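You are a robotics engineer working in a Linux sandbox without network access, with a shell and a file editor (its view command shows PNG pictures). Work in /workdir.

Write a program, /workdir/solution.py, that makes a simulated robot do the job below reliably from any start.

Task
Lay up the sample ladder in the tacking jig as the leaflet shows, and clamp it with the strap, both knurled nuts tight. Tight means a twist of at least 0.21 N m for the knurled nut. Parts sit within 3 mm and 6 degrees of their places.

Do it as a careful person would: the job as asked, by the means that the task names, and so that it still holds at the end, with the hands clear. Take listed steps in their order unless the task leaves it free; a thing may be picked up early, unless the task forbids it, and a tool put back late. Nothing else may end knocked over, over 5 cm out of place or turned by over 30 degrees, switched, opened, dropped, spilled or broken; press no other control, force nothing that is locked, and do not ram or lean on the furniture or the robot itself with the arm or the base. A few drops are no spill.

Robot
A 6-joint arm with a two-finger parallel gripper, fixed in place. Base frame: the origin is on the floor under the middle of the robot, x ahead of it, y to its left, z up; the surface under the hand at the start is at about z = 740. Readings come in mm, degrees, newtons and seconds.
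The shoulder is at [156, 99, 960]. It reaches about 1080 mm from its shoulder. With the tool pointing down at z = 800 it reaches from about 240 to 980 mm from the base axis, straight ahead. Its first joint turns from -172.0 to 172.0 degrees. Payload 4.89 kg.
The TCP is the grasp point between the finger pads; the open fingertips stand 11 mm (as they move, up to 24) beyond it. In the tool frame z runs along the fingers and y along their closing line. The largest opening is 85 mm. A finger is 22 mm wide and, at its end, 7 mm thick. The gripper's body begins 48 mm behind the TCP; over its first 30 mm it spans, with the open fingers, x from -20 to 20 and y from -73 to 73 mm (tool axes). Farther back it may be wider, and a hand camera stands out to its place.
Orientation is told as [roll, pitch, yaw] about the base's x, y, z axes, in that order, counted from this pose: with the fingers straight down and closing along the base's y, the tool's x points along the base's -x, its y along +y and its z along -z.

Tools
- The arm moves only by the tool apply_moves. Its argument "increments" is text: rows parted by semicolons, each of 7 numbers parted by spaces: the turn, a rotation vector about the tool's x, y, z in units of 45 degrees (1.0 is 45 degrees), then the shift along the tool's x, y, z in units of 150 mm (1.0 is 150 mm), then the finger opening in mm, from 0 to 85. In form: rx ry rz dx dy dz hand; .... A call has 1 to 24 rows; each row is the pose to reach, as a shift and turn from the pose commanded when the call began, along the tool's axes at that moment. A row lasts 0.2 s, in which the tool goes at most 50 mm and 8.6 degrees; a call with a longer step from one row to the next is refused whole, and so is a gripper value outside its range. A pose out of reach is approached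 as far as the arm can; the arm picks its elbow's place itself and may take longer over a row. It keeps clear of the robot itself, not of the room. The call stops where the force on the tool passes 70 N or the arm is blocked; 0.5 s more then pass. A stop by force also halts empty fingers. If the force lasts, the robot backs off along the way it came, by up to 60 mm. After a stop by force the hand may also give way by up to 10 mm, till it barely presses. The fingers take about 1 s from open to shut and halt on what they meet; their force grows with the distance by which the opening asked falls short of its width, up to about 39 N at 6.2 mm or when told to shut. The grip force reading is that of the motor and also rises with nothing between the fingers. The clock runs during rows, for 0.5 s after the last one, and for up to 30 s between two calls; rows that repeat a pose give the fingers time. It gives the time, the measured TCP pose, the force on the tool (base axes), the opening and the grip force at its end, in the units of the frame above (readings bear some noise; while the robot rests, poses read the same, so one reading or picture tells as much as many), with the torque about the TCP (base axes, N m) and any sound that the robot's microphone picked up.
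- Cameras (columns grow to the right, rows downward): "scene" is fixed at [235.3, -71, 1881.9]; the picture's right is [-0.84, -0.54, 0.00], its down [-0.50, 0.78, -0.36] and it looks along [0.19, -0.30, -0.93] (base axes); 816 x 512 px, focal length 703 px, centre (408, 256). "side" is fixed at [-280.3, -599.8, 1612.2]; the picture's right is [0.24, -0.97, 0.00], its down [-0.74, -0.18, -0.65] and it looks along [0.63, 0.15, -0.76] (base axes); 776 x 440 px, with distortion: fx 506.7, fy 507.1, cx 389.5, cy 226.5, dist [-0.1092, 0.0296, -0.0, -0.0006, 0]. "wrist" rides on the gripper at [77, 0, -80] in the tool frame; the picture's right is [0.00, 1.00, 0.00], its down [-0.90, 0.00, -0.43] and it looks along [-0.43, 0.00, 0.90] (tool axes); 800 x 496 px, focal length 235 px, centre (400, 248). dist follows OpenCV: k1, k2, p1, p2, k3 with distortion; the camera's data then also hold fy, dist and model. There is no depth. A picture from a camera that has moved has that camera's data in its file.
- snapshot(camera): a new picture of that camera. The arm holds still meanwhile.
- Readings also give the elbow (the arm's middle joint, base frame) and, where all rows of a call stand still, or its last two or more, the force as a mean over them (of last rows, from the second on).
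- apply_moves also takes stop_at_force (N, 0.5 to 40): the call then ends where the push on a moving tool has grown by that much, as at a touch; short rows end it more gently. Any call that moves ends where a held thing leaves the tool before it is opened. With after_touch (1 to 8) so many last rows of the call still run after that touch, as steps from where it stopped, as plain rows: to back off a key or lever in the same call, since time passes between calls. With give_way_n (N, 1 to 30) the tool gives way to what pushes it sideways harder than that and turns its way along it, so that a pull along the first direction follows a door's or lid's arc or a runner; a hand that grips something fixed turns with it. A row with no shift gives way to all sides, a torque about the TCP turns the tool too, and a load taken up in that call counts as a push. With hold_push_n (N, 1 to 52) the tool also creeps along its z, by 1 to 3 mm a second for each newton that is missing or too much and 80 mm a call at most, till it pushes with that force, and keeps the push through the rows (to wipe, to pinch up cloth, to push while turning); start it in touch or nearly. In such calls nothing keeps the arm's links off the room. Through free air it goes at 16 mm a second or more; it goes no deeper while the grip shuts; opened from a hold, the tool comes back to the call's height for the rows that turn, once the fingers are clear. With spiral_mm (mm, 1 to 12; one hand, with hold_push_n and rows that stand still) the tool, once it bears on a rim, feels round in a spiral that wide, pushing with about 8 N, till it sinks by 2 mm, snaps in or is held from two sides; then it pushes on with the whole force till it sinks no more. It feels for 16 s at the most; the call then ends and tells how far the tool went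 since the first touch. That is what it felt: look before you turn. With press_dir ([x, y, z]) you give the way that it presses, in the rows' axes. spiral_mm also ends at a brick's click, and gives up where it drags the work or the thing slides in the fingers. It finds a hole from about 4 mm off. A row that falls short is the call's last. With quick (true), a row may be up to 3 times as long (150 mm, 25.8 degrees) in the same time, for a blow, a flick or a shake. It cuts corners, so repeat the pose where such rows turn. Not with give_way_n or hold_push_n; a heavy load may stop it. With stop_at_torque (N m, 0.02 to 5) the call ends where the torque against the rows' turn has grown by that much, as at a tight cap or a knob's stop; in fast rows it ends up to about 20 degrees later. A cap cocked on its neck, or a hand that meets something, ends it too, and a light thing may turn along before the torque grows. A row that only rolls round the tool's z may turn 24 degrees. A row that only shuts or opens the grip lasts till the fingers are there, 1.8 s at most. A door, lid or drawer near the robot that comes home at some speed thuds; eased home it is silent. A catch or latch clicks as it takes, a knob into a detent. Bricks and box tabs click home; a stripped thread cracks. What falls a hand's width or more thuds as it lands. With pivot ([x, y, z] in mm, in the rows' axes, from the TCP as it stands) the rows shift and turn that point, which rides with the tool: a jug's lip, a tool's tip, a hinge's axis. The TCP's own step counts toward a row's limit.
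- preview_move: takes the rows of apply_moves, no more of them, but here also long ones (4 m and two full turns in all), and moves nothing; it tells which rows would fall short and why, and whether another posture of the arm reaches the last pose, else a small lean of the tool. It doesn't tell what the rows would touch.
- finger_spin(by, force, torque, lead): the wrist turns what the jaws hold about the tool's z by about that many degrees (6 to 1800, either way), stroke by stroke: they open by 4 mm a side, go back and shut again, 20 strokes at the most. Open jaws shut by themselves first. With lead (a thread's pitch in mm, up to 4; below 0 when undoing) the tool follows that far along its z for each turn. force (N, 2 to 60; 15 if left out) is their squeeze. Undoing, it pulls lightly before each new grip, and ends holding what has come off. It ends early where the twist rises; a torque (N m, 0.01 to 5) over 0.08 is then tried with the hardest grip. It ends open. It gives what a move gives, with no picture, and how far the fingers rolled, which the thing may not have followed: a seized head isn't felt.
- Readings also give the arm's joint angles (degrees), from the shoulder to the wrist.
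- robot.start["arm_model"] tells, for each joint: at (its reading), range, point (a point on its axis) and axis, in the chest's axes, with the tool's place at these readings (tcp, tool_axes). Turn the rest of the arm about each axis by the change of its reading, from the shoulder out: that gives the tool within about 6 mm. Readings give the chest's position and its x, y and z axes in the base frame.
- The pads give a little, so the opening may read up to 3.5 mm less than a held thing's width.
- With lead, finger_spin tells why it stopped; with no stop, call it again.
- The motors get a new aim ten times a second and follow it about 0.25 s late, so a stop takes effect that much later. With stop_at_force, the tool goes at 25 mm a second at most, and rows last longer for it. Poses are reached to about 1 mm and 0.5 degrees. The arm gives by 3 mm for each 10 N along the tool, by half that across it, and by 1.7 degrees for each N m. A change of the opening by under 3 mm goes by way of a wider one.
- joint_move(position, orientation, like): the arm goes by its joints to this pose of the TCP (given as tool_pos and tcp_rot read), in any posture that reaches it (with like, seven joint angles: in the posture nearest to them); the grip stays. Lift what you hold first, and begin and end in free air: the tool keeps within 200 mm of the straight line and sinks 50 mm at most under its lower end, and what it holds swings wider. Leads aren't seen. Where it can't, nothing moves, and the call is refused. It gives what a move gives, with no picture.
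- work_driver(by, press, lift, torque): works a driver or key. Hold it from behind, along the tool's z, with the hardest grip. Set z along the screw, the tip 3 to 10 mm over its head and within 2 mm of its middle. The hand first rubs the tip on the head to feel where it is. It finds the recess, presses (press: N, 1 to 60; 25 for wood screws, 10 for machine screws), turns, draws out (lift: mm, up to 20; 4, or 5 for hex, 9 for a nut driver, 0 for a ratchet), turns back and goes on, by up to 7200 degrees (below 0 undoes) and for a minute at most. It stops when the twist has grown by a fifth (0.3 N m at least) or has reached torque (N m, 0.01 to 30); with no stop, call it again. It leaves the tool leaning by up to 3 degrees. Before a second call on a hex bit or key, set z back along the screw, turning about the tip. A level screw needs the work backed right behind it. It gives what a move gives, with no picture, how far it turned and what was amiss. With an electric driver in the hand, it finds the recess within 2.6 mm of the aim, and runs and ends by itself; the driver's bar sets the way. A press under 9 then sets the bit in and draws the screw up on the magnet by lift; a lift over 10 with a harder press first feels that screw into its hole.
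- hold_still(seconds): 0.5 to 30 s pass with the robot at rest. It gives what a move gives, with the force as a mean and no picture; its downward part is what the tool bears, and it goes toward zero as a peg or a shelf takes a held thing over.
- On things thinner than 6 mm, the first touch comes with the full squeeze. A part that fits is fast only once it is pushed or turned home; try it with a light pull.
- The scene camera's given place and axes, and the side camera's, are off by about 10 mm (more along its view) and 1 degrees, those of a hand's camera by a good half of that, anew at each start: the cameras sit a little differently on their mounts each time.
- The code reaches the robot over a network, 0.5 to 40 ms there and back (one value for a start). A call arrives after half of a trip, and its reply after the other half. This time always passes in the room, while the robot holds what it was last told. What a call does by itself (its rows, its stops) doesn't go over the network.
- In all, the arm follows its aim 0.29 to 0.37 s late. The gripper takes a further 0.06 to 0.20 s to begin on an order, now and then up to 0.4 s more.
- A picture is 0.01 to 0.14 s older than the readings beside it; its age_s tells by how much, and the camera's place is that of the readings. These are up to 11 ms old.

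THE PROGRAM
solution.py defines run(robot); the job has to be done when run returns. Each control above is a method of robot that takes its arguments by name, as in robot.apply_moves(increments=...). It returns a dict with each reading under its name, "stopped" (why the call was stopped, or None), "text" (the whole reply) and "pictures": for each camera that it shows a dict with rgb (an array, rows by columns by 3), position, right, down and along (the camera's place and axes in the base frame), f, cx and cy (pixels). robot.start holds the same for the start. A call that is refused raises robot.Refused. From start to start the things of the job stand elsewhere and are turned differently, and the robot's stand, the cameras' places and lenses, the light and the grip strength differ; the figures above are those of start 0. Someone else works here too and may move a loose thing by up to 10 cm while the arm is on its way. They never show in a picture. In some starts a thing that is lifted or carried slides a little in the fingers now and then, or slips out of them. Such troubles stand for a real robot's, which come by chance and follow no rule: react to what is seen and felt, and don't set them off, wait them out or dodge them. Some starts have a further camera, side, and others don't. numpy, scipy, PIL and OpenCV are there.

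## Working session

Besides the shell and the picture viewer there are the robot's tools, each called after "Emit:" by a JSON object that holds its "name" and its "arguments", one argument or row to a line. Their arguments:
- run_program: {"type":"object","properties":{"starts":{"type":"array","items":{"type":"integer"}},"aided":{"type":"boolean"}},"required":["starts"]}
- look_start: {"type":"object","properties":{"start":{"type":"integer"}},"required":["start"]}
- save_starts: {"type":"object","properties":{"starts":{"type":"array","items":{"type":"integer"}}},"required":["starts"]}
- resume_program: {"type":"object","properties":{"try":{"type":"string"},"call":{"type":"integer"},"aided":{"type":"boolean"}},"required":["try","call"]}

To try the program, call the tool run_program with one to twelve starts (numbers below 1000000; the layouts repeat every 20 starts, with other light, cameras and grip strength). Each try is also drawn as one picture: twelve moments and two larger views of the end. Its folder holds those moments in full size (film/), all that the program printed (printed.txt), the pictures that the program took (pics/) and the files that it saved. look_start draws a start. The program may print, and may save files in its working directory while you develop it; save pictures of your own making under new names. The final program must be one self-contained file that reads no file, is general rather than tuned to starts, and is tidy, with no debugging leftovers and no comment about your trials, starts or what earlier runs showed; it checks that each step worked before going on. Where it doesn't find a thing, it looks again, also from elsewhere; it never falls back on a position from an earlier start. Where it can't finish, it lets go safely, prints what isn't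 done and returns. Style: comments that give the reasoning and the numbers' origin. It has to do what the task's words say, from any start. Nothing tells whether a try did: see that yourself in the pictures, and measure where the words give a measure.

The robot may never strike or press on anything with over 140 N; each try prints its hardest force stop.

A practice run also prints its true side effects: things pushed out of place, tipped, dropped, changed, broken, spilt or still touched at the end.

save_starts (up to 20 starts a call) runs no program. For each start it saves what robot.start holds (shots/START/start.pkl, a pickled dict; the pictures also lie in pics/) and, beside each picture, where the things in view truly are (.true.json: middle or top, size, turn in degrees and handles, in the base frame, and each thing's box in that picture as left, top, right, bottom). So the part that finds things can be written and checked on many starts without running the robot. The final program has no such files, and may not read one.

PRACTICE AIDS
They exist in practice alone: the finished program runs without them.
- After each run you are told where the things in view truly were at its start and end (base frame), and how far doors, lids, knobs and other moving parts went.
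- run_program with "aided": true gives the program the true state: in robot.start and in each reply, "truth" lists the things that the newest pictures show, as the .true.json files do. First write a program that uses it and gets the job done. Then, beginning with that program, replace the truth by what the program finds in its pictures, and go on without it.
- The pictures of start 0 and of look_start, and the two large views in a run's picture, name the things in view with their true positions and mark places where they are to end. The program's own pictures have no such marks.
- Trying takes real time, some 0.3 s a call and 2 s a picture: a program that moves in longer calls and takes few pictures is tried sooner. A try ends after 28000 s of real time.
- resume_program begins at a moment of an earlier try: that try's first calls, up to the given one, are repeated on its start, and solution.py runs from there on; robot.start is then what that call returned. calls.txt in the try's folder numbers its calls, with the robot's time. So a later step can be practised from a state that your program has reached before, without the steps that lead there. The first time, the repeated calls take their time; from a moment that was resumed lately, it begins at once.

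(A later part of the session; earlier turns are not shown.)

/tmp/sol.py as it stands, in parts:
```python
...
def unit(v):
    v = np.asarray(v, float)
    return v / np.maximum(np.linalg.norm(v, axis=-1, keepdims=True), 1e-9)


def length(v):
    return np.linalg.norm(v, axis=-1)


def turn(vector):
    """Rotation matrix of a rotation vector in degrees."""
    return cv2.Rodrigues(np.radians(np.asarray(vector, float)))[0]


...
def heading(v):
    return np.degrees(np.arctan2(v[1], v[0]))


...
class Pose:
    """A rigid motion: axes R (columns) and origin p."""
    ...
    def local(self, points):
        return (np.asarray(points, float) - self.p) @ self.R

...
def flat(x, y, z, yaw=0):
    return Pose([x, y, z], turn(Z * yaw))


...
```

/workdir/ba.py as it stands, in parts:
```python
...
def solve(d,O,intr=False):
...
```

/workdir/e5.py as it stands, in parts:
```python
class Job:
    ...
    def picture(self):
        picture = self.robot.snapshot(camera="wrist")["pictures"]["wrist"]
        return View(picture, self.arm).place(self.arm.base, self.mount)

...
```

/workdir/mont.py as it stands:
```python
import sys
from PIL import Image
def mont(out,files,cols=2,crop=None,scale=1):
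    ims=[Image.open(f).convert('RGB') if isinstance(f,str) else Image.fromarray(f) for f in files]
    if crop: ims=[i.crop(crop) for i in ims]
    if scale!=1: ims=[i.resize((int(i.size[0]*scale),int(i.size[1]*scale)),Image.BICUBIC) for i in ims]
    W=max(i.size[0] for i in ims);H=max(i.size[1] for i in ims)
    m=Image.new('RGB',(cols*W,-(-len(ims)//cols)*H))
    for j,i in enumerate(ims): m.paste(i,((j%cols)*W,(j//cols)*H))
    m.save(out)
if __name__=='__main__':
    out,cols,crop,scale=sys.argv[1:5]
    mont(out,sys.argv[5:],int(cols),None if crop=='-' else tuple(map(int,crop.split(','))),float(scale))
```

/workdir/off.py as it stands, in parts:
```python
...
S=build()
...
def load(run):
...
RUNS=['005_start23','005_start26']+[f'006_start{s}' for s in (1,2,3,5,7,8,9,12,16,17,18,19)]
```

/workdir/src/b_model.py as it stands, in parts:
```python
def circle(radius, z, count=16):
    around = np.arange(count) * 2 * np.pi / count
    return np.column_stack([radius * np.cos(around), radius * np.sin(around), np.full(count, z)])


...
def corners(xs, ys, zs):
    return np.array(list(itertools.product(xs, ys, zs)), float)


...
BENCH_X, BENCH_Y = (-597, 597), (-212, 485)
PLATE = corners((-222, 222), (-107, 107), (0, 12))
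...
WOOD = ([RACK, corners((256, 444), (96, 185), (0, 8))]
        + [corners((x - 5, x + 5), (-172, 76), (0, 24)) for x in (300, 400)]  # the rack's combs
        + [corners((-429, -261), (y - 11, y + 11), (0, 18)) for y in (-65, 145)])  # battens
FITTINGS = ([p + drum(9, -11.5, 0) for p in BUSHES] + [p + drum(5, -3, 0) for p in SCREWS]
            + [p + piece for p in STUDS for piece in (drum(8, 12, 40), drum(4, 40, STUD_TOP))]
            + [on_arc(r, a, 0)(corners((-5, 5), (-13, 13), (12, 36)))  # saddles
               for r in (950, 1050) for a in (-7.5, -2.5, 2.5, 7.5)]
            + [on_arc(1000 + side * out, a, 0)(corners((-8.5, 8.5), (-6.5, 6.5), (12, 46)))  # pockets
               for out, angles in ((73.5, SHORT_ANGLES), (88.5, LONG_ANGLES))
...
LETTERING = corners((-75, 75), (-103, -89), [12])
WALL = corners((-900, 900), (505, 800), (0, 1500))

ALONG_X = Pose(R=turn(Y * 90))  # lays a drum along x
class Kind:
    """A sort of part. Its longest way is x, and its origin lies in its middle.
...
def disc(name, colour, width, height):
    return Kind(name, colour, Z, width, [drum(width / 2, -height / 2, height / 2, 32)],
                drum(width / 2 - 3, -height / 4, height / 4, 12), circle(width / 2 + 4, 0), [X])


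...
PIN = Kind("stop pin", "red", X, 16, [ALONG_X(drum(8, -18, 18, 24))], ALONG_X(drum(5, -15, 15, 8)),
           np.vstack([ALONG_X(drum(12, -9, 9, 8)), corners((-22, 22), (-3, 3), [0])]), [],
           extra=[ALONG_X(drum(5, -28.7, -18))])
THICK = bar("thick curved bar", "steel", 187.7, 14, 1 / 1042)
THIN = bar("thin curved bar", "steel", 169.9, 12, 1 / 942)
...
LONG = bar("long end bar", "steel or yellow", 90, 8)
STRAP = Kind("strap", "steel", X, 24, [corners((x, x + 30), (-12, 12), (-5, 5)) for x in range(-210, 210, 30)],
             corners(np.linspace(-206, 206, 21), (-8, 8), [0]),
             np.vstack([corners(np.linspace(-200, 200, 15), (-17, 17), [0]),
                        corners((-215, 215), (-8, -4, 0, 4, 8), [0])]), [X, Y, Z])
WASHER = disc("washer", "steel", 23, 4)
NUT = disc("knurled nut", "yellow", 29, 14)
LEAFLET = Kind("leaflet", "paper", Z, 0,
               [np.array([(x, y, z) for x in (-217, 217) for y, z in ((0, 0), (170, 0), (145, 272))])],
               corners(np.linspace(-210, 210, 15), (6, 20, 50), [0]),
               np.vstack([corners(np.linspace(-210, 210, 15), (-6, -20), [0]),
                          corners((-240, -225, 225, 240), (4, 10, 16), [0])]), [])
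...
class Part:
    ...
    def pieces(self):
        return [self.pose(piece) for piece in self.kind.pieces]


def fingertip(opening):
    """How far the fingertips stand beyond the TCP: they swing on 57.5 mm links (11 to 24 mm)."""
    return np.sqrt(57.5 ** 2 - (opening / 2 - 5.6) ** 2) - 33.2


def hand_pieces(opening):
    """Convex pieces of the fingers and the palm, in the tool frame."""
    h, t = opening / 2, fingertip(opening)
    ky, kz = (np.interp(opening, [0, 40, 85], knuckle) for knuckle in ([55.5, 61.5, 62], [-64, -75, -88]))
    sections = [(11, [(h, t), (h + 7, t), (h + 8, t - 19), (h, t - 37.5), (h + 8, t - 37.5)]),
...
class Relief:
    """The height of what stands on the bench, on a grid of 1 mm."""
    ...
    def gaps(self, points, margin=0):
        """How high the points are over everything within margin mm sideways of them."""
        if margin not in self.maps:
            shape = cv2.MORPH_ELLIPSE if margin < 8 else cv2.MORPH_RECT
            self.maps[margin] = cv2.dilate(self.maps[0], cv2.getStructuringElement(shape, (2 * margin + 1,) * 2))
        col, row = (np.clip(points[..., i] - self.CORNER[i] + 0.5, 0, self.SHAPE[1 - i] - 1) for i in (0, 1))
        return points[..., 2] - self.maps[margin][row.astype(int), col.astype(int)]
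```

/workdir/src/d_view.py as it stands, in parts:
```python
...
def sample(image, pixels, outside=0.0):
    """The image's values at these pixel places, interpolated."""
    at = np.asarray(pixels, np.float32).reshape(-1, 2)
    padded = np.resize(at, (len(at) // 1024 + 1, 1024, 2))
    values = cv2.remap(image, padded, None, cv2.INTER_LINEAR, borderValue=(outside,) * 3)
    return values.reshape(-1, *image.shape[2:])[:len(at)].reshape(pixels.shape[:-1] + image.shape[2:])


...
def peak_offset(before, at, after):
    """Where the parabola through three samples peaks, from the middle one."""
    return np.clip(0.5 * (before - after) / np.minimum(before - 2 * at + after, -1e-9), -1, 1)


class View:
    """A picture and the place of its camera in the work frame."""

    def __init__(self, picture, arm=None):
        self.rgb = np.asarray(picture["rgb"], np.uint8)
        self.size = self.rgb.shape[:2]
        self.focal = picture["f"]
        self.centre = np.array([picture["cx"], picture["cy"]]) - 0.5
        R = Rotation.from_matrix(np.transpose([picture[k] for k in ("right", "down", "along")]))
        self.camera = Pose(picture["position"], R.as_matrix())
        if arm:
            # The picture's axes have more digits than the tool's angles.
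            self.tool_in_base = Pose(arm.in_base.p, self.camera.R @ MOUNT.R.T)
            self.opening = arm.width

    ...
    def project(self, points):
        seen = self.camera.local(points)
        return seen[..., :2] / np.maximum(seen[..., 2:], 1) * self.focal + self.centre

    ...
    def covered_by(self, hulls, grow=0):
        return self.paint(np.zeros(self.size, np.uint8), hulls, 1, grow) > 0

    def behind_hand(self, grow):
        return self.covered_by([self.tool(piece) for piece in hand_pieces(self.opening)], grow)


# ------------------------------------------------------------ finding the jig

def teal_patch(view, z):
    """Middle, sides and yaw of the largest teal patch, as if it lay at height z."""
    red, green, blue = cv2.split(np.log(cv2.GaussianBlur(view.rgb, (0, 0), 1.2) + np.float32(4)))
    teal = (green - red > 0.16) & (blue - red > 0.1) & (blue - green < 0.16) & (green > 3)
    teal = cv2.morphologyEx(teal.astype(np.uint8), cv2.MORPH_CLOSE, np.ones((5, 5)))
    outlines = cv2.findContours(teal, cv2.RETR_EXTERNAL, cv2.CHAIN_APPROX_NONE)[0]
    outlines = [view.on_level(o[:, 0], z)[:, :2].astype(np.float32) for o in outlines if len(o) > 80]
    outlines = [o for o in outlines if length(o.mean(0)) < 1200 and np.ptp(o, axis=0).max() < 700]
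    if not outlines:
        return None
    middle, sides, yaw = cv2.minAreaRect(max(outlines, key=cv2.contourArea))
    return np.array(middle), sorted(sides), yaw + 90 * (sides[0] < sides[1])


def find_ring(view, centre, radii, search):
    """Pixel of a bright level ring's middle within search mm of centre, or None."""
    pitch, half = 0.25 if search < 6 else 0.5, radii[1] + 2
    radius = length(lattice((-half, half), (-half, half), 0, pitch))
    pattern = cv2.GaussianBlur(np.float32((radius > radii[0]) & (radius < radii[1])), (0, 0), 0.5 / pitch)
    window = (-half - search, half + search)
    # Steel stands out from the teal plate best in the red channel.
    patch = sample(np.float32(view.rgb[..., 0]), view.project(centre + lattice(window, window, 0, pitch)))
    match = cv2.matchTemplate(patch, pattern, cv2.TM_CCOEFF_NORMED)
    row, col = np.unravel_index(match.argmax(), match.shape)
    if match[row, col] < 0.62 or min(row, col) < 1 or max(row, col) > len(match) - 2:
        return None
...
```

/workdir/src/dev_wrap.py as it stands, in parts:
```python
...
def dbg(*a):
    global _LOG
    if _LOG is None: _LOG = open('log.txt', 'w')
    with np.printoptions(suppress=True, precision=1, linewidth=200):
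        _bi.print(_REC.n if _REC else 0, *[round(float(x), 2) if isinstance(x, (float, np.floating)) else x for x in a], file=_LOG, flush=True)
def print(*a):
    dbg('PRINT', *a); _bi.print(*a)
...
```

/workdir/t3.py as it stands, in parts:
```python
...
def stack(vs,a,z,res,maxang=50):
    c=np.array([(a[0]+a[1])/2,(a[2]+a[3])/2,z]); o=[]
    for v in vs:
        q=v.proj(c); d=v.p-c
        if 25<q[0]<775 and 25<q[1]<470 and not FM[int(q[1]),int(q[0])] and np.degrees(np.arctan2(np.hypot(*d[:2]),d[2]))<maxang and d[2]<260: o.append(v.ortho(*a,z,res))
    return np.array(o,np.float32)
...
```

View /tmp/m.png

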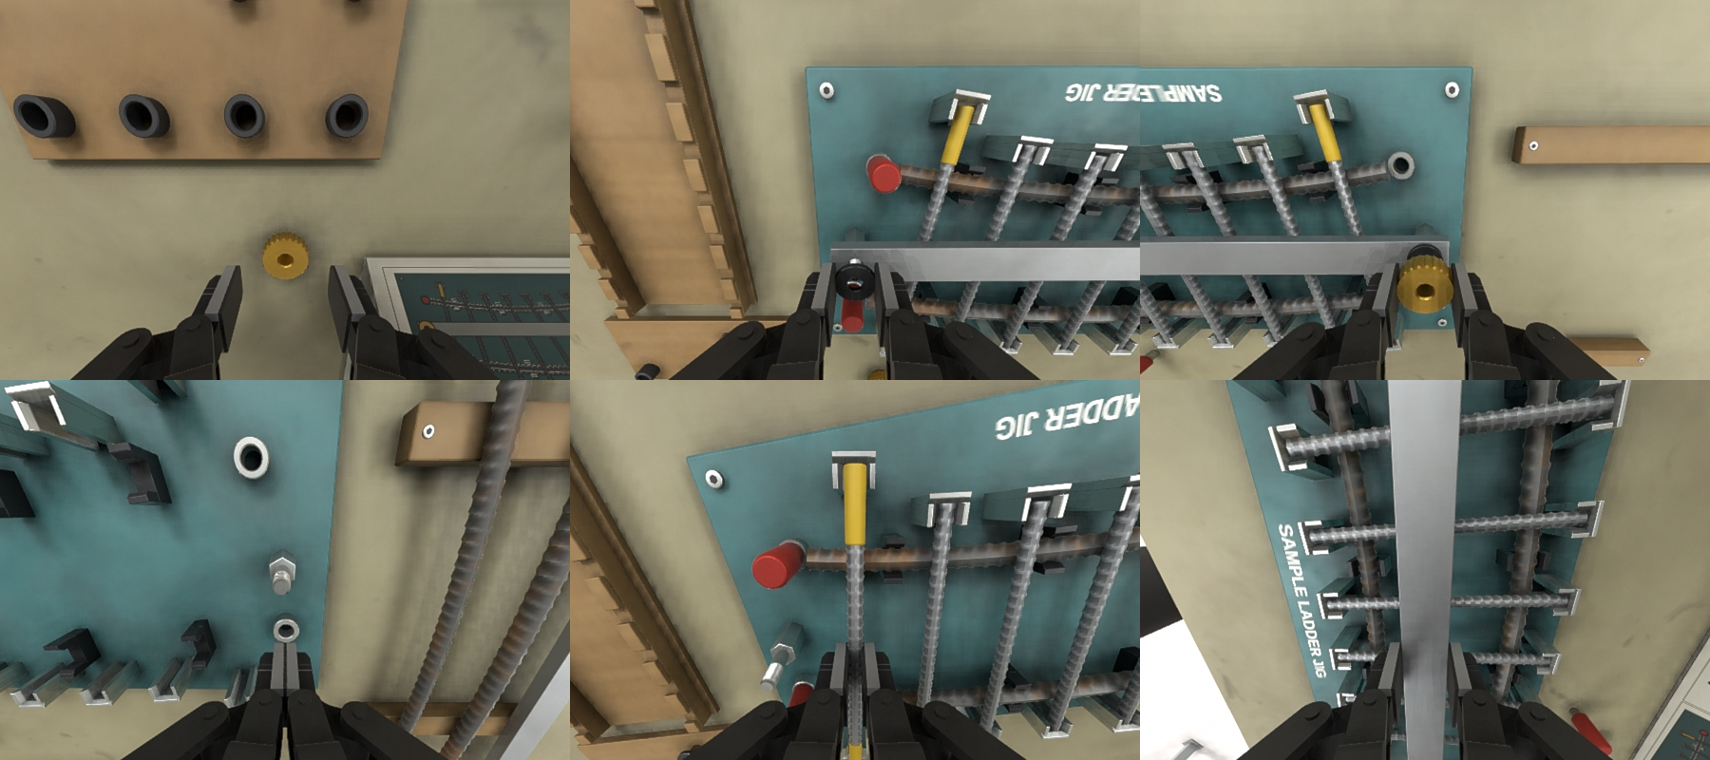

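```bash
cd /workdir && python3 - <<'E'
s=open('src/d_view.py').read()
s=s.replace('''class View:
    """A picture and the place of its camera in the work frame."""
''','''def ramp(values, low, high):
    return np.clip((values - low) / (high - low), 0, 1)


class View:
    """A picture and the place of its camera in the work frame."""
''')
s=s.replace('''        self.camera = Pose(picture["position"], R.as_matrix())
''','''        self.camera = Pose(picture["position"], R.as_matrix())
        self.bench_tint, self.colours = (0, 0), {}
''')
s=s.replace('''        return self.covered_by([self.tool(piece) for piece in hand_pieces(self.opening)], grow)
''','''        return self.covered_by([self.tool(piece) for piece in hand_pieces(self.opening)], grow)

    def tint(self):
        """log(red / green) and log(green / blue), which shadows leave as they are."""
        red, green, blue = cv2.split(np.log(cv2.GaussianBlur(np.float32(self.rgb), (0, 0), 0.7) + 4))
        return red - green - self.bench_tint[0], green - blue - self.bench_tint[1]

    def shows(self, colour):
        """How much each pixel looks like the colour, from 0 to 1.

        Against the bench's tint, steel reads about (-0.05, -0.2), rust up to (0.25, 0),
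        the plate (-0.35, -0.2), wood (0.15, 0.13), paper (-0.02, -0.1), brass and
        yellow paint (0.2, 0.7) and red paint (1.0, -0.2).
        """
        if not self.colours:
            warm, gold = self.tint()
            light = self.rgb[..., 1] / np.float32(np.percentile(self.rgb[:300:4, ::4, 1], 70) + 1)
            red = ramp(warm - np.maximum(gold, 0) / 2, 0.35, 0.6)
            yellow = ramp(gold, 0.25, 0.45) * (1 - red)
            steel = np.minimum(ramp(warm - gold, 0.04, 0.12), ramp(warm, -0.18, -0.1)) * (1 - red)
            wood = self.covered_by(WOOD, 2)
            steel[wood] = np.minimum(steel[wood], ramp(gold[wood], 0.04, -0.08))
            maps = {"red": red, "yellow": yellow, "steel": steel,
                    "steel or yellow": np.maximum(steel, yellow),
                    "bright steel": steel * ramp(light, 0.5, 0.75),
                    "dark steel": steel * ramp(light, 0.85, 0.6),
                    "paper": ramp(gold, -0.03, -0.08)}
            self.colours = {name: np.uint8(255 * image) for name, image in maps.items()}
        return self.colours[colour] / np.float32(255)
''')
s+='''

def bench_tint(views):
    """The tint of the bare bench round the jig; it takes out the light's and the camera's cast."""
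    lanes = corners(np.linspace(-220, 220, 23), (-190, -160, 150), [0])
    readings = []
    for view in views:
        pixels = view.project(lanes)
        free = sample(np.float32(view.behind_hand(8)), pixels, 1) == 0
        readings += list(sample(np.dstack(view.tint()), pixels)[free] + view.bench_tint)
    return tuple(map(float, np.median(readings, axis=0)))
'''
open('src/d_view.py','w').write(s)
s=open('src/b_model.py').read()
s=s.replace('''STRAP = Kind("strap", "steel", X, 24, [corners((x, x + 30), (-12, 12), (-5, 5)) for x in range(-210, 210, 30)],''','''# The strap's sides mirror the bench, so only its upper face counts as its body.
STRAP = Kind("strap", "bright steel", X, 24,
             [corners((x, x + 30), (-12, 12), [5]) for x in range(-210, 210, 30)],''')
s=s.replace('''[0])]), [X, Y, Z])''','''[0])]), [Z],
             extra=[corners((x, x + 30), (-12, 12), (-5, 5)) for x in range(-210, 210, 30)])''')
s=s.replace('disc("washer", "steel"','disc("washer", "dark steel"')
open('src/b_model.py','w').write(s)
E
cat > src/e_see.py <<'E'


# ---------------------------------------------------------- finding the parts

class Scene:
    """What stands on the bench besides the part that is being dealt with."""

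    def __init__(self, ground, leaflet, parts):
        self.parts = parts
        self.leaflet = leaflet.pieces if leaflet else []
        self.relief = Relief([piece for part in parts for piece in part.pieces], ground)
        self.masks = {}

    def mask(self, view, kind):
        """1 where the picture can tell nothing about a part of this kind."""
        if (view, kind) not in self.masks:
            hidden = view.behind_hand(3) | view.covered_by(self.leaflet, 3)
            words = set(kind.colour.split())
            alike = [piece for part in self.parts for piece in part.pieces
                     if words & set(part.kind.colour.split()) and (kind, part.kind) != (WASHER, STRAP)]
            if not words & {"red", "yellow"}:  # the fittings, floor and wall are grey too
                alike += FITTINGS + [PLATE if kind is LEAFLET else LETTERING]
                hidden |= ~view.covered_by([corners(BENCH_X, BENCH_Y, [0]) * 0.99])
            self.masks[view, kind] = hidden | view.covered_by(alike, 1)
        return np.float32(self.masks[view, kind])


def silhouette(view, pieces):
    """Points on the outline of the pieces, 2.5 pixels apart, and its normals in the picture."""
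    points, normals = [np.zeros((0, 3))], [np.zeros((0, 2))]
    for piece in pieces:
        pixels = view.project(piece)
        if view.camera.local(piece)[:, 2].min() < 20 or (abs(pixels / view.centre - 1) > 1.1).any(1).all():
            continue
        order = cv2.convexHull(np.float32(pixels), returnPoints=False)[:, 0]
        order = np.r_[order, order[0]]
        sides = np.diff(pixels[order], axis=0)
        run = np.r_[0, np.cumsum(length(sides))]
        stops = np.arange(1, run[-1], 2.5)
        points.append(np.column_stack([np.interp(stops, run, c) for c in piece[order].T]))
        normals.append(unit(sides[np.searchsorted(run, stops) - 1]) @ [[0, -1], [1, 0]])
    return np.vstack(points), np.vstack(normals)


def visible_outline(view, part, scene):
    body = [part.pose(piece) for piece in part.kind.body]
    points, normals = silhouette(view, body)
    if not len(points):
        return points, normals
    pixels, mask = view.project(points), scene.mask(view, part.kind)
    sight = view.camera.p - points
    on_the_way = points[:, None] + unit(sight)[:, None] * np.arange(4, 80, 3)[:, None]
    keep = ((sample(np.float32(view.covered_by(body)), pixels + 2 * normals) < 0.5)
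            & (sample(mask, pixels + 2.5 * normals, 1) + sample(mask, pixels - normals, 1) == 0)
            & (scene.relief.gaps(on_the_way).min(1) > 0) & (length(sight) < 420))
    return points[keep], normals[keep]


def find_edges(view, colour, pixels, normals, reach):
    """Along each normal: how far off the colour ends, and how clearly (0 to 1)."""
    offsets = np.arange(-reach - 3, reach + 3.1, 0.5)
    at = pixels[:, None] + offsets[:, None] * normals[:, None]
    drop = ndimage.correlate1d(sample(view.shows(colour), at), np.repeat([0.25, 0, -0.25], [4, 3, 4]))
    # The colour tells which edge is the part's; the steepest slope tells just where it is.
    slope = length(np.gradient(sample(np.float32(view.rgb), at), axis=1))
    strength = ndimage.gaussian_filter1d(slope, 1) * np.clip(drop, 0, 0.7)
    rows, best = np.arange(len(at)), 6 + (strength / (1 + (offsets / reach) ** 2))[:, 6:-6].argmax(1)
    shift = peak_offset(*(strength[rows, best + i] for i in (-1, 0, 1)))
    return offsets[best] + shift / 2, drop[rows, best]


def fit(part, views, scene, reaches=(6, 4, 2.5), freedom=np.eye(6) * 5):
    """Lays the part's outline on the edges in the pictures.

    The rows of freedom are the shifts and turns (mm, degrees) by which it may be off.
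    Returns its pose, and the share of the outline that is borne out.
    """
    kind, total, pose = part.kind, np.zeros(len(freedom)), part.pose
    for reach in reaches:
        slopes, misses, clear, along = [], [], [], []
        for view in views:
            points, normals = visible_outline(view, Part(kind, pose), scene)
            if len(points):
                pixels = view.project(points)
                miss, drop = find_edges(view, kind.colour, pixels, normals, reach)
                by_shift = np.column_stack([((view.project(points + e) - pixels) * normals).sum(1)
                                            for e in (X, Y, Z)])
                slopes.append(np.c_[by_shift, np.radians(np.cross(points - pose.p, by_shift))] @ freedom.T)
                misses.append(miss), clear.append(drop > 0.3), along.append(pose.local(points)[:, 0])
        if sum(map(len, misses)) < 12:
            return part.pose, 0.0
        slopes, misses, clear, along = map(np.concatenate, (slopes, misses, clear, along))
        step = np.zeros(len(freedom))
        for scale in np.geomspace(reach, reach / 4, 5):
            weighted = slopes.T * clear / (1 + ((misses - slopes @ step) / scale) ** 2) ** 2
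            step = np.linalg.solve(weighted @ slopes + np.eye(len(step)), weighted @ misses - total)
        total += step
        pose = Pose(part.pose.p + total @ freedom[:, :3], turn(total @ freedom[:, 3:]) @ part.pose.R)
    good = clear & (abs(misses - slopes @ step) < 1.5)
    # Bars are told apart by their length, so each end that is in sight has to agree too.
    ends = [good[side * along > kind.half - 1.5] for side in (-1, 1)] if kind.is_long and kind.width else []
    return pose, min([good.mean()] + [end.mean() + 0.25 for end in ends if len(end) >= 8])


class Volume:
    """For each spot over a patch of the bench: how many pictures see it, and in a kind's colour."""

    PITCH = np.array([2.0, 2, 4])

    def __init__(self, kind, views, scene, x_range, y_range, top):
        self.kind, self.corner = kind, np.array([x_range[0], y_range[0], 0])
        columns, rows, levels = (([x_range[1], y_range[1], top] - self.corner) // self.PITCH + 1).astype(int)
        self.votes = np.zeros((levels, rows, columns, 2), np.float32)
        for view in views:
            seeing = 1 - scene.mask(view, kind)
            seeing *= view.covered_by([view.camera.p * [1, 1, 0] + circle(1.6 * view.camera.p[2], 0)])
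            image = np.dstack([seeing * view.shows(kind.colour), seeing])
            lens = np.c_[np.eye(3, 2) * view.focal, [*view.centre, 1]] @ view.camera.R.T
            for level, votes in enumerate(self.votes):
                origin = self.corner + level * self.PITCH * Z - view.camera.p
                plane = lens @ np.column_stack([self.PITCH * X, self.PITCH * Y, origin])
                ahead = plane[2, 0] * np.arange(columns) + plane[2, 1] * np.arange(rows)[:, None] > -plane[2, 2]
                warped = cv2.warpPerspective(image, plane, (columns, rows),
                                             flags=cv2.INTER_LINEAR | cv2.WARP_INVERSE_MAP)
                cv2.accumulate(warped, votes, np.uint8(ahead))

    def share(self, points):
        """The share of the sightings of these points (the last axis but one) that show the colour."""
        index = np.round((points - self.corner) / self.PITCH).astype(int)
        votes = self.votes.reshape(-1, 2)[np.ravel_multi_index(index.T[::-1], self.votes.shape[:3], "clip").T]
        weight = np.minimum(votes[..., 1], 2) / 2  # it takes two pictures to tell a spot's height
        shares = votes[..., 0] / np.maximum(votes[..., 1], 2)
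        return (weight * shares).mean(-1) / (0.85 * weight.mean(-1) + 0.15)

    def score(self, p, R):
        core, halo = (p[:, None] + points @ R.transpose(0, 2, 1) for points in (self.kind.core, self.kind.halo))
        return self.share(core) - 0.7 * self.share(halo) + 0.05 * np.minimum(core[..., 2].min(1), 0)

    def climb(self, p, R, steps, random):
        """The poses, each improved by random steps in its own axes; the best first."""
        scores = self.score(p, R)
        for scale in np.geomspace(1, 0.15, 70):
            six = random.normal(size=(len(p), 6)) * (random.random((len(p), 6)) < 0.4) * steps * scale
            new_p = p + (R @ six[:, :3, None])[..., 0]
            new_R = R @ Rotation.from_rotvec(six[:, 3:], degrees=True).as_matrix()
            new_scores = self.score(new_p, new_R)
            better = new_scores > scores
            p[better], R[better], scores[better] = new_p[better], new_R[better], new_scores[better]
        return [(scores[i], Pose(p[i], R[i])) for i in np.argsort(-scores)]

    def guesses(self, random):
        """Likely poses: the part is laid through random pairs of spots of its colour."""
        kind = self.kind
        coloured = self.votes[..., 0] > 0.7 * np.maximum(self.votes[..., 1], 2)
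        spots = np.argwhere(coloured)[:, ::-1] * self.PITCH + self.corner
        if len(spots) < 8:
            return []
        a, b = spots[random.integers(len(spots), size=(2, 300000))]
        apart = length(a - b)
        fitting = (apart > 0.9 * kind.half) & (apart < 2 * kind.half)
        a, b, apart = a[fitting], b[fitting], apart[fitting]
        joined = self.share(a[:, None] + np.linspace(0.1, 0.9, 7)[:, None] * (b - a)[:, None]) > 0.5
        if not joined.any():
            return []
        pick = random.choice(np.flatnonzero(joined), 8000)
        way = unit(b - a)[pick]
        p = (a + b)[pick] / 2 + way * ((kind.half - apart[pick] / 2) * random.uniform(-1, 1, len(pick)))[:, None]
        up = Z + random.normal(size=p.shape) * random.choice([0.01, 1 if kind in (NUT, THICK, THIN) else 0.1], (len(p), 1))
        across = unit(np.cross(up, way))
        R = np.stack([way, across, np.cross(way, across)], -1)
        p += across * -kind.core[:, 1].mean()
        # Only the best few of each neighbourhood go on, so that one part can't crowd out another.
        order = np.argsort(-self.score(p, R))
        cells = np.c_[p[order, :2] // 12, order % 3]
        order = order[np.sort(np.unique(cells, axis=0, return_index=True)[1])[:250]]
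        sway = np.degrees(4 / kind.half)
        return self.climb(p[order], R[order], [3 + kind.half / 12, 3, 4, 15, sway, sway], random)
E
cat > t11.py <<'E'
from off import *
import time
rnd=np.random.default_rng(0)
ground=S.Relief(S.WOOD+S.FITTINGS+[S.PLATE,S.WALL])
ims=[]
for r in RUNS:
    views,T,arm=load(r); tint=S.bench_tint(views[:7])
    for v in views: v.bench_tint=tint
    t=time.time(); sc=S.Scene(ground,None,[])
    V=S.Volume(S.LEAFLET,views,sc,S.BENCH_X,(100,485),0)
    n=6000; p=np.c_[rnd.uniform(-300,300,n),rnd.uniform(150,380,n),np.zeros(n)]; R=S.Rotation.from_euler('z',rnd.uniform(-30,30,n),degrees=True).as_matrix()
    o=np.argsort(-V.score(p,R))[:60]
    g=V.climb(p[o],R[o],[20,8,0,0,0,3],rnd); P=g[0][1]
    Q,q=S.fit(S.Part(S.LEAFLET,P),views,sc,freedom=np.eye(6)[[0,1,5]]*5)
    print(r,np.round(tint,2).tolist(),round(g[0][0],2),P.p,round(S.heading(P.R[:,0]),1),Q.p,round(S.heading(Q.R[:,0]),1),round(q,2),round(time.time()-t,1))
    if r in('006_start1','006_start16'):
      for v in (views[11],views[-1]):
        im=v.rgb.copy(); m=v.covered_by([Q(S.LEAFLET.body[0])]).astype(np.uint8); im[(cv2.dilate(m,None)-m)>0]=(255,0,255); ims+=[im]
      ims+=[np.uint8(255*v.shows('paper'))]
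mont('/tmp/m.png',ims,3,None,.72)
E
python3 t11.py
```

```text
005_start23 [0.11, 0.28] 0.97 [-80.6 242.8   0. ] 6.8 [-72.  244.5   0. ] 6.9 0.78 0.4
005_start26 40 71 [-0.16, 0.28, -0.0] -0.008
005_start26 [0.04, 0.18] 0.95 [-48.1 259.2   0. ] -1.7 [-49.9 259.2   0. ] -1.1 0.54 0.4
006_start1 [0.06, 0.23] 0.95 [-80.2 217.9   0. ] -12.8 [-83.  219.2   0. ] -13.5 0.43 0.4
006_start2 36 63 [0.1, -0.39, 0.32] -0.022
006_start2 [0.07, 0.2] 0.94 [-74.  223.5   0. ] -1.1 [-75.  223.8   0. ] -0.5 0.57 0.4
006_start3 [0.05, 0.2] 0.97 [-76.6 244.7   0. ] 6.7 [-72.  244.8   0. ] 6.9 0.55 0.4
006_start5 44 79 [0.02, -0.31, -0.15] -0.023
006_start5 [0.07, 0.21] 0.96 [ 10.  255.7   0. ] 4.3 [ 17.1 256.1   0. ] 4.5 0.68 0.4
006_start7 [0.1, 0.25] 0.94 [-60.8 213.    0. ] -0.5 [-63.7 213.8   0. ] 0.0 0.62 0.4
006_start8 42 74 [0.24, 0.11, 0.26] -0.011
006_start8 [0.05, 0.24] 0.92 [ -5.9 196.7   0. ] -0.4 [ -6.1 193.8   0. ] -0.5 0.4 0.5
006_start9 [0.07, 0.24] 0.95 [ 84.8 243.9   0. ] 8.6 [ 86.6 245.7   0. ] 9.5 0.59 0.4
006_start12 [0.11, 0.28] 0.95 [ 30.8 263.    0. ] -0.3 [ 31.5 262.6   0. ] 0.0 0.71 0.4
006_start16 [0.04, 0.21] 0.94 [ 68.7 275.9   0. ] 1.3 [ 68.7 276.2   0. ] 0.6 0.57 0.4
006_start17 44 74 [-0.19, 0.12, -0.04] 0.006
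006_start17 [0.06, 0.26] 0.94 [-81.6 238.9   0. ] 2.8 [-76.2 240.2   0. ] 3.0 0.6 0.3
006_start18 [0.06, 0.24] 0.95 [-70.1 249.7   0. ] -0.3 [-67.2 251.    0. ] -0.3 0.57 0.3
006_start19 41 76 [0.13, 0.02, -0.08] -0.02
006_start19 [0.06, 0.25] 0.94 [-24.9 260.7   0. ] -3.5 [-31.2 260.1   0. ] -4.2 0.66 0.3
```

View /tmp/m.png

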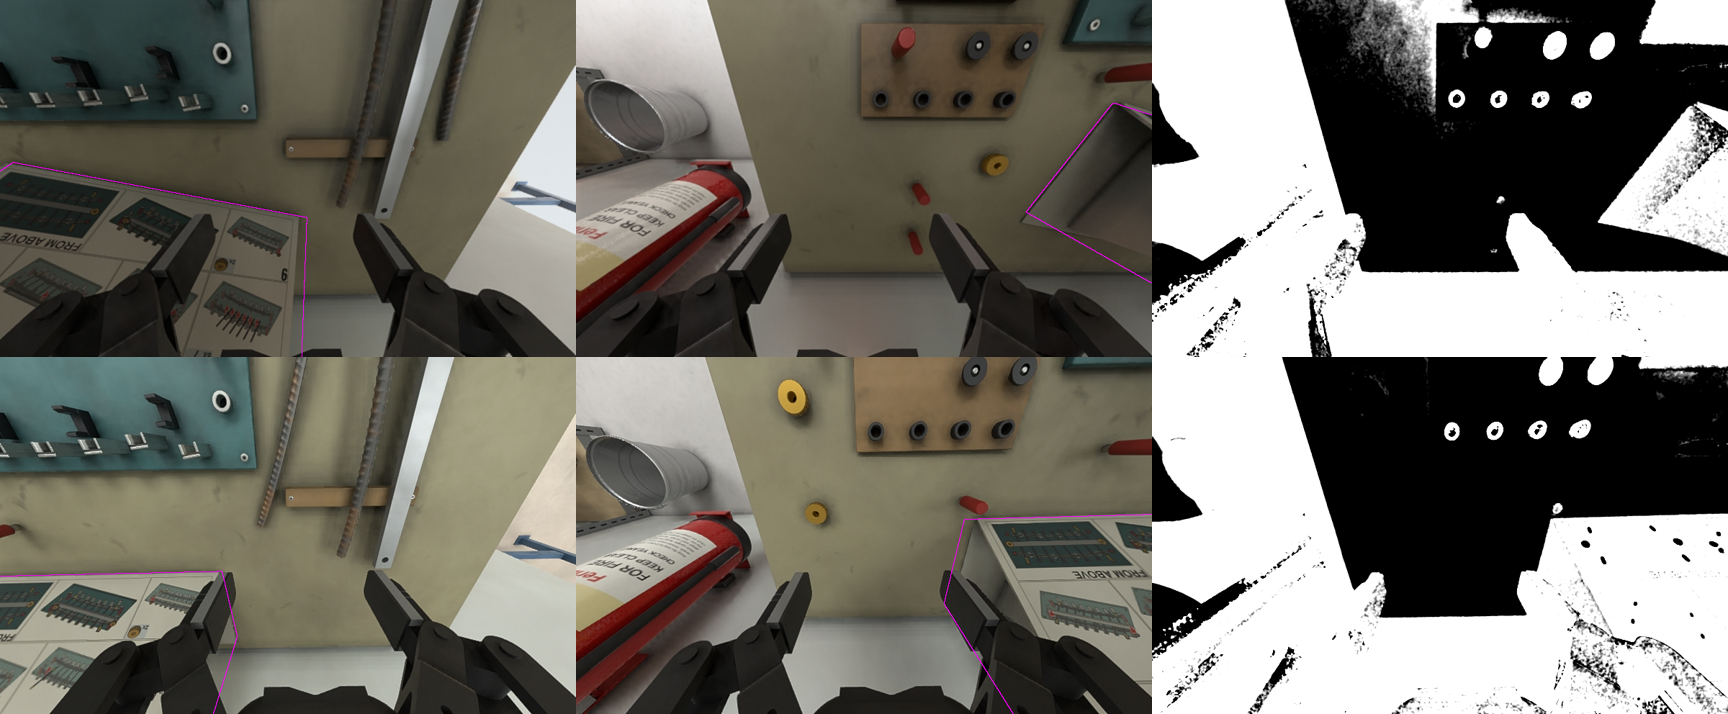

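```bash
cd /workdir && cat > t12.py <<'E'
from off import *
ground=S.Relief(S.WOOD+S.FITTINGS+[S.PLATE,S.WALL]); D=[]
for r,P in (('006_start1',(-83,219.2,0,-13.5)),('006_start16',(68.7,276.2,0,.6)),('006_start5',(17.1,256.1,0,4.5)),('006_start8',(-6,194,0,-.5))):
    views,T,arm=load(r); tint=S.bench_tint(views[:7])
    for v in views: v.bench_tint=tint
    D.append((views[10:16]+views[-2:],S.Scene(ground,None,[]),S.flat(*P)))
def q(x):
    S.LEAFLET.body=[np.array([(a,y,z) for a in(-x[0],x[0]) for y,z in((0,0),(x[1],0),(x[2],272))])]
    return np.mean([S.fit(S.Part(S.LEAFLET,P),v,sc,(8,5,3),freedom=np.eye(6)[[0,1,5]]*5)[1] for v,sc,P in D])
x=np.array([217.,170,145]); b=q(x)
for it in range(3):
  for i,st in enumerate((1.5,4,5)):
    for sg in(1,-1):
        while True:
            y=x.copy(); y[i]+=sg*st/(1+it*.5); c=q(y)
            if c<=b: break
            x,b=y,c
print(x,b)
# extinguisher by carving red|label
views=[v for r in ('006_start1','006_start16','006_start2') for v in load(r)[0] if v.tool.p[0]>200 and v.tool.p[1]>100]
g=np.stack(np.meshgrid(np.arange(450,1000,10),np.arange(250,600,10),np.arange(-300,500,10),indexing='ij'),-1).reshape(-1,3).astype(float)
n=np.zeros(len(g)); h=n.copy()
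for v in views:
    w,go=v.tint(); m=cv2.morphologyEx(np.uint8(w>.6),cv2.MORPH_OPEN,np.ones((3,3))); m[v.covered_by([S.corners(S.BENCH_X,S.BENCH_Y,[0])],30)]=0; m[:,400:]=0; m[v.behind_hand(5)]=0
    pts=cv2.findNonZero(m)
    if pts is None: continue
    m=cv2.fillConvexPoly(m,cv2.convexHull(pts),1); px=v.project(g); ok=S.sample(np.float32(v.behind_hand(25)),px,1)==0
    n+=ok; h+=ok*(S.sample(np.float32(m),px)>.5)
k=g[(n>=5)&(h>=.9*n)]
for z in range(-200,300,50):
    a=k[k[:,2]==z]
    if len(a): print(z,a.min(0),a.max(0))
E
python3 t12.py
```

```text
[217.  184.7 145. ] 0.5914163951518426
-200 [ 960.  380. -200.] [ 990.  590. -200.]
-150 [ 880.  340. -150.] [ 990.  550. -150.]
-100 [ 800.  310. -100.] [ 990.  520. -100.]
-50 [720. 280. -50.] [990. 530. -50.]
0 [650. 260.   0.] [880. 460.   0.]
50 [600. 250.  50.] [740. 380.  50.]
100 [560. 250. 100.] [600. 290. 100.]
```

```bash
cd /workdir && sed -i 's/((0, 0), (170, 0), (145, 272))/((0, 0), (185, 0), (145, 272))/' src/b_model.py && python3 - <<'E'
s=open('src/b_model.py').read()
s=s.replace('''WALL = corners((-900, 900), (505, 800), (0, 1500))
''','''WALL = [corners((-900, 900), (500, 800), (0, 1500)),
        corners((640, 900), (300, 500), (0, 1500))]  # a fire extinguisher hangs there
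''')
s=s.replace('''        return [self.pose(piece) for piece in self.kind.pieces]
''','''        return [self.pose(piece) for piece in self.kind.pieces]

    def offset(self, pose):
        """How far, at most, the part's points are from where they would be at that pose."""
        kind = self.kind
        marks = np.outer([-1, 1], Z) * kind.half if kind.axis is Z else kind.core * [1, kind in (THICK, THIN), 0]
        return min(length(self.pose(marks @ flip.T) - pose(marks)).max() for flip in kind.flips)

    def overlaps(self, other):
        apart = length(self.pose(self.kind.core)[:, None] - other.pose(other.kind.core)).min(1)
        return np.mean(apart < 0.45 * (self.kind.width + other.kind.width)) > 0.4
''')
open('src/b_model.py','w').write(s)
E
cat >> src/e_see.py <<'E'


def point_pin(pose, views, scene):
    """The pin's pose with its steel tip at the right end."""
    def tip_seen(candidate):
        tip = candidate(corners((-26, -24, -22), (-2, 0, 2), (-2, 2)))
        sightings = []
        for view in views:
            pixels = view.project(tip)
            free = sample(scene.mask(view, PIN) + view.shows("red"), pixels, 1) < 0.1
            sightings += list(sample(view.shows("steel"), pixels)[free & (length(tip - view.camera.p) < 380)])
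        return sum(sightings) / (len(sightings) + 10)

    ways = [pose, pose * flat(0, 0, 0, 180)]
    dbg('tip', [(round(float(tip_seen(w)), 2), round(float(w.R[2, 0]), 2)) for w in ways])
    return max(ways, key=lambda way: tip_seen(way) + 0.2 * way.R[2, 0] ** 3)  # under the body it hardly shows


def search(kind, wanted, views, scene, x_range, y_range, random):
    """Up to the wanted number of parts of a kind, besides those that the scene holds."""
    found, tried = [], []
    for score, guess in Volume(kind, views, scene, x_range, y_range, 84).guesses(random):
        if len(found) == wanted or score < 0.35 or len(tried) > wanted + 8:
            break
        part = Part(kind, guess)
        if any(part.offset(other) < 7 for other in tried) or any(map(part.overlaps, found)):
            continue
        tried.append(guess)
        part.pose, agreement = fit(part, views, scene, (8, 6, 4, 2.5))
        dbg('  cand', kind.name, score, guess.p, part.pose.p, agreement)
        if agreement > 0.55 and not any(map(part.overlaps, found + scene.parts)):
            found.append(Part(kind, point_pin(part.pose, views, scene)) if kind is PIN else part)
    return found


def find_leaflet(views, scene, random):
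    volume = Volume(LEAFLET, views, scene, BENCH_X, (100, BENCH_Y[1]), 0)
    p = random.uniform([-380, 130, 0], [380, 400, 0], (8000, 3))
    R = Rotation.from_euler("z", random.uniform(-45, 45, (len(p), 1)), degrees=True).as_matrix()
    best = np.argsort(-volume.score(p, R))[:60]
    score, pose = volume.climb(p[best], R[best], [20, 8, 0, 0, 0, 3], random)[0]
    if score < 0.6:
        return None
    return Part(LEAFLET, fit(Part(LEAFLET, pose), views, scene, (8, 5, 3), np.eye(6)[[0, 1, 5]] * 5)[0])
E
cat > t13.py <<'E'
from off import *
import time,sys
rnd=np.random.default_rng(0)
ground=S.Relief(S.WOOD+S.FITTINGS+[S.PLATE]+S.WALL)
verbose=len(sys.argv)>1
if verbose: S.dbg=lambda *a:print(*[round(float(x),2) if isinstance(x,(float,np.floating)) else x for x in a])
for r in sys.argv[1:] or RUNS:
    views,T,arm=load(r); tint=S.bench_tint(views[:7])
    for v in views: v.bench_tint=tint
    views=views[1:]
    t=time.time(); lf=S.find_leaflet(views,S.Scene(ground,None,[]),rnd); parts=[]; out=''
    for kind,n,key in((S.PIN,4,'pin'),(S.STRAP,1,'strap'),(S.THICK,1,'thick'),(S.THIN,1,'thin'),(S.LONG,2,'long'),(S.SHORT,6,'short'),(S.NUT,2,'nut'),(S.WASHER,2,'washer')):
        f=S.search(kind,n,views,S.Scene(ground,lf,parts),S.BENCH_X,S.BENCH_Y,rnd); parts=parts+f
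        c=(kind.points.min(0)+kind.points.max(0))/2
        E=[min([S.length(p.pose(c)-x[1]) for p in f]+[99]) for x in T if key in x[0]]
        out+=' %s %d%s %.1f'%(key,len(f),'!!' if len(f)<n else '',max(E+[0]))
        if key=='nut': out+=str([round(p.pose.p[2],1).item() for p in f])
    print(r,out,round(time.time()-t,1))
    pickle.dump([(p.kind.name,p.pose.p,p.pose.R) for p in parts+[lf]],open(f'runs/{r}/parts.pkl','wb'))
E
python3 t13.py 005_start26
```

```text
  cand stop pin 0.76 [ 176.7 -147.3   25.6] [ 176.5 -146.8   28. ] 0.89
tip [(0.31, 1.0), (0.51, -1.0)]
  cand stop pin 0.76 [306.2 270.9  10.3] [308.1 271.2   8.3] 0.85
tip [(0.3, -0.01), (0.52, 0.01)]
  cand stop pin 0.75 [ 23.6 172.   29.4] [ 23.5 172.2  28.3] 0.97
tip [(0.5, 1.0), (0.35, -1.0)]
  cand stop pin 0.73 [260.6 162.7  34. ] [261.1 163.9  36.3] 0.94
tip [(0.18, 1.0), (0.25, -1.0)]
  cand strap 0.91 [-405.3   39.1   25.4] [-404.1   40.4   22.4] 1.0
  cand thick curved bar 0.97 [-355.4   41.6   27.3] [-356.3   40.2   25.6] 0.76
  cand thin curved bar 0.97 [-239.8   -5.3    7.9] [-240.    -5.7    4.7] 0.6
  cand long end bar 0.95 [347.9  -2.9  27.4] [350.4  -1.2  22.7] 0.74
  cand long end bar 0.95 [347.  -95.8  27.2] [347.4 -94.9  24.6] 0.78
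  cand short cross bar 0.99 [350.1 -34.3  25.7] [350.9 -32.6  22.9] 0.55
  cand short cross bar 0.99 [346.5 -64.8  27.9] [348.3 -63.5  23.5] 0.55
  cand short cross bar 0.99 [347.8  59.8  24.5] [347.6  60.   23.3] 0.69
  cand short cross bar 0.99 [ 343.7 -125.9   26.2] [ 344.8 -125.1   24. ] 0.68
  cand short cross bar 0.99 [ 349.3 -157.2   27.5] [ 351.  -156.9   24.2] 0.71
  cand short cross bar 0.99 [348.9 -63.6  22.4] [347.5 -63.5  23.6] 0.61
  cand short cross bar 0.98 [352.2  28.3  26. ] [353.5  28.9  23.5] 0.76
  cand knurled nut 0.94 [132.  201.9   9.2] [132.9 201.5   9.4] 0.9
  cand knurled nut 0.93 [187.6 159.9  10. ] [188.3 159.6   8.9] 0.82
  cand washer 1.0 [277.8 115.8  20.1] [278.1 116.3  19. ] 0.95
  cand washer 0.98 [326.1 116.5  19.5] [326.  116.3  19. ] 0.91
005_start26  pin 4 1.4 strap 1 0.9 thick 1 0.9 thin 1 1.1 long 2 1.7 short 6 1.4 nut 2 0.0[9.4, 8.9] washer 2 0.1 11.0
```

```bash
cd /workdir && cat >> off.py <<'E'
KINDS={k.name:k for k in vars(S).values() if isinstance(k,S.Kind)}
GROUND=S.Relief(S.WOOD+S.FITTINGS+[S.PLATE]+S.WALL)
def load2(r):
    views,T,arm=load(r); tint=S.bench_tint(views[:7])
    for v in views: v.bench_tint=tint
    P=[S.Part(KINDS[n],S.Pose(p,R)) for n,p,R in pickle.load(open(f'/workdir/runs/{r}/parts.pkl','rb'))]
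    return views[1:],T,P[:-1],P[-1],arm
def show_fit(v,part,scene,at=None,half=(30,24),Z=5,reach=2.5):
    c=np.round(v.project(part.pose.p if at is None else part.pose(at))).astype(int); o=c-half
    pts,n=S.visible_outline(v,part,scene); px=v.project(pts); out=[]
    if len(pts): m,d=S.find_edges(v,part.kind.colour,px,n,reach)
    else: m=d=[]
    for src in (v.rgb,np.uint8(np.dstack([v.shows(part.kind.colour)*255]*3))):
        im=cv2.warpAffine(src,np.array([[Z,0,-Z*o[0]],[0,Z,-Z*o[1]]],float),(2*half[0]*Z,2*half[1]*Z),flags=cv2.INTER_CUBIC)
        for p,nn,mm,dd in zip(px,n,m,d):
            cv2.circle(im,tuple(np.round((p-o)*Z).astype(int).tolist()),1,(0,120,255),-1)
            cv2.circle(im,tuple(np.round((p+nn*mm-o)*Z).astype(int).tolist()),1,(0,255,0) if dd>.3 else (255,0,255),-1)
        out.append(im)
    return np.vstack(out)
E
cat > t14.py <<'E'
from off import *
views,T,parts,lf,arm=load2(sys.argv[1]); ims=[]
for i,at in ((0,None),(1,None),(15,None),(9,(60,0,0)),(7,(70,0,0)),(6,(155,-12,0)),(4,(195,0,5)),(17,None),(5,(-175,-14,0))):
    p=parts[i]; sc=S.Scene(GROUND,lf,[q for q in parts if q is not p]); c=p.pose.p if at is None else p.pose(at)
    vs=sorted([v for v in views if S.sample(np.float32(v.behind_hand(12)),v.project(c[None]),1)[0]==0],key=lambda v:S.length(v.camera.p-c))
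    ims+=[show_fit(v,p,sc,at,(28,22)) for v in vs[:3:2]]
mont('/tmp/m.png',ims,6)
E
python3 t14.py 005_start26
```

```text
(no output)
```

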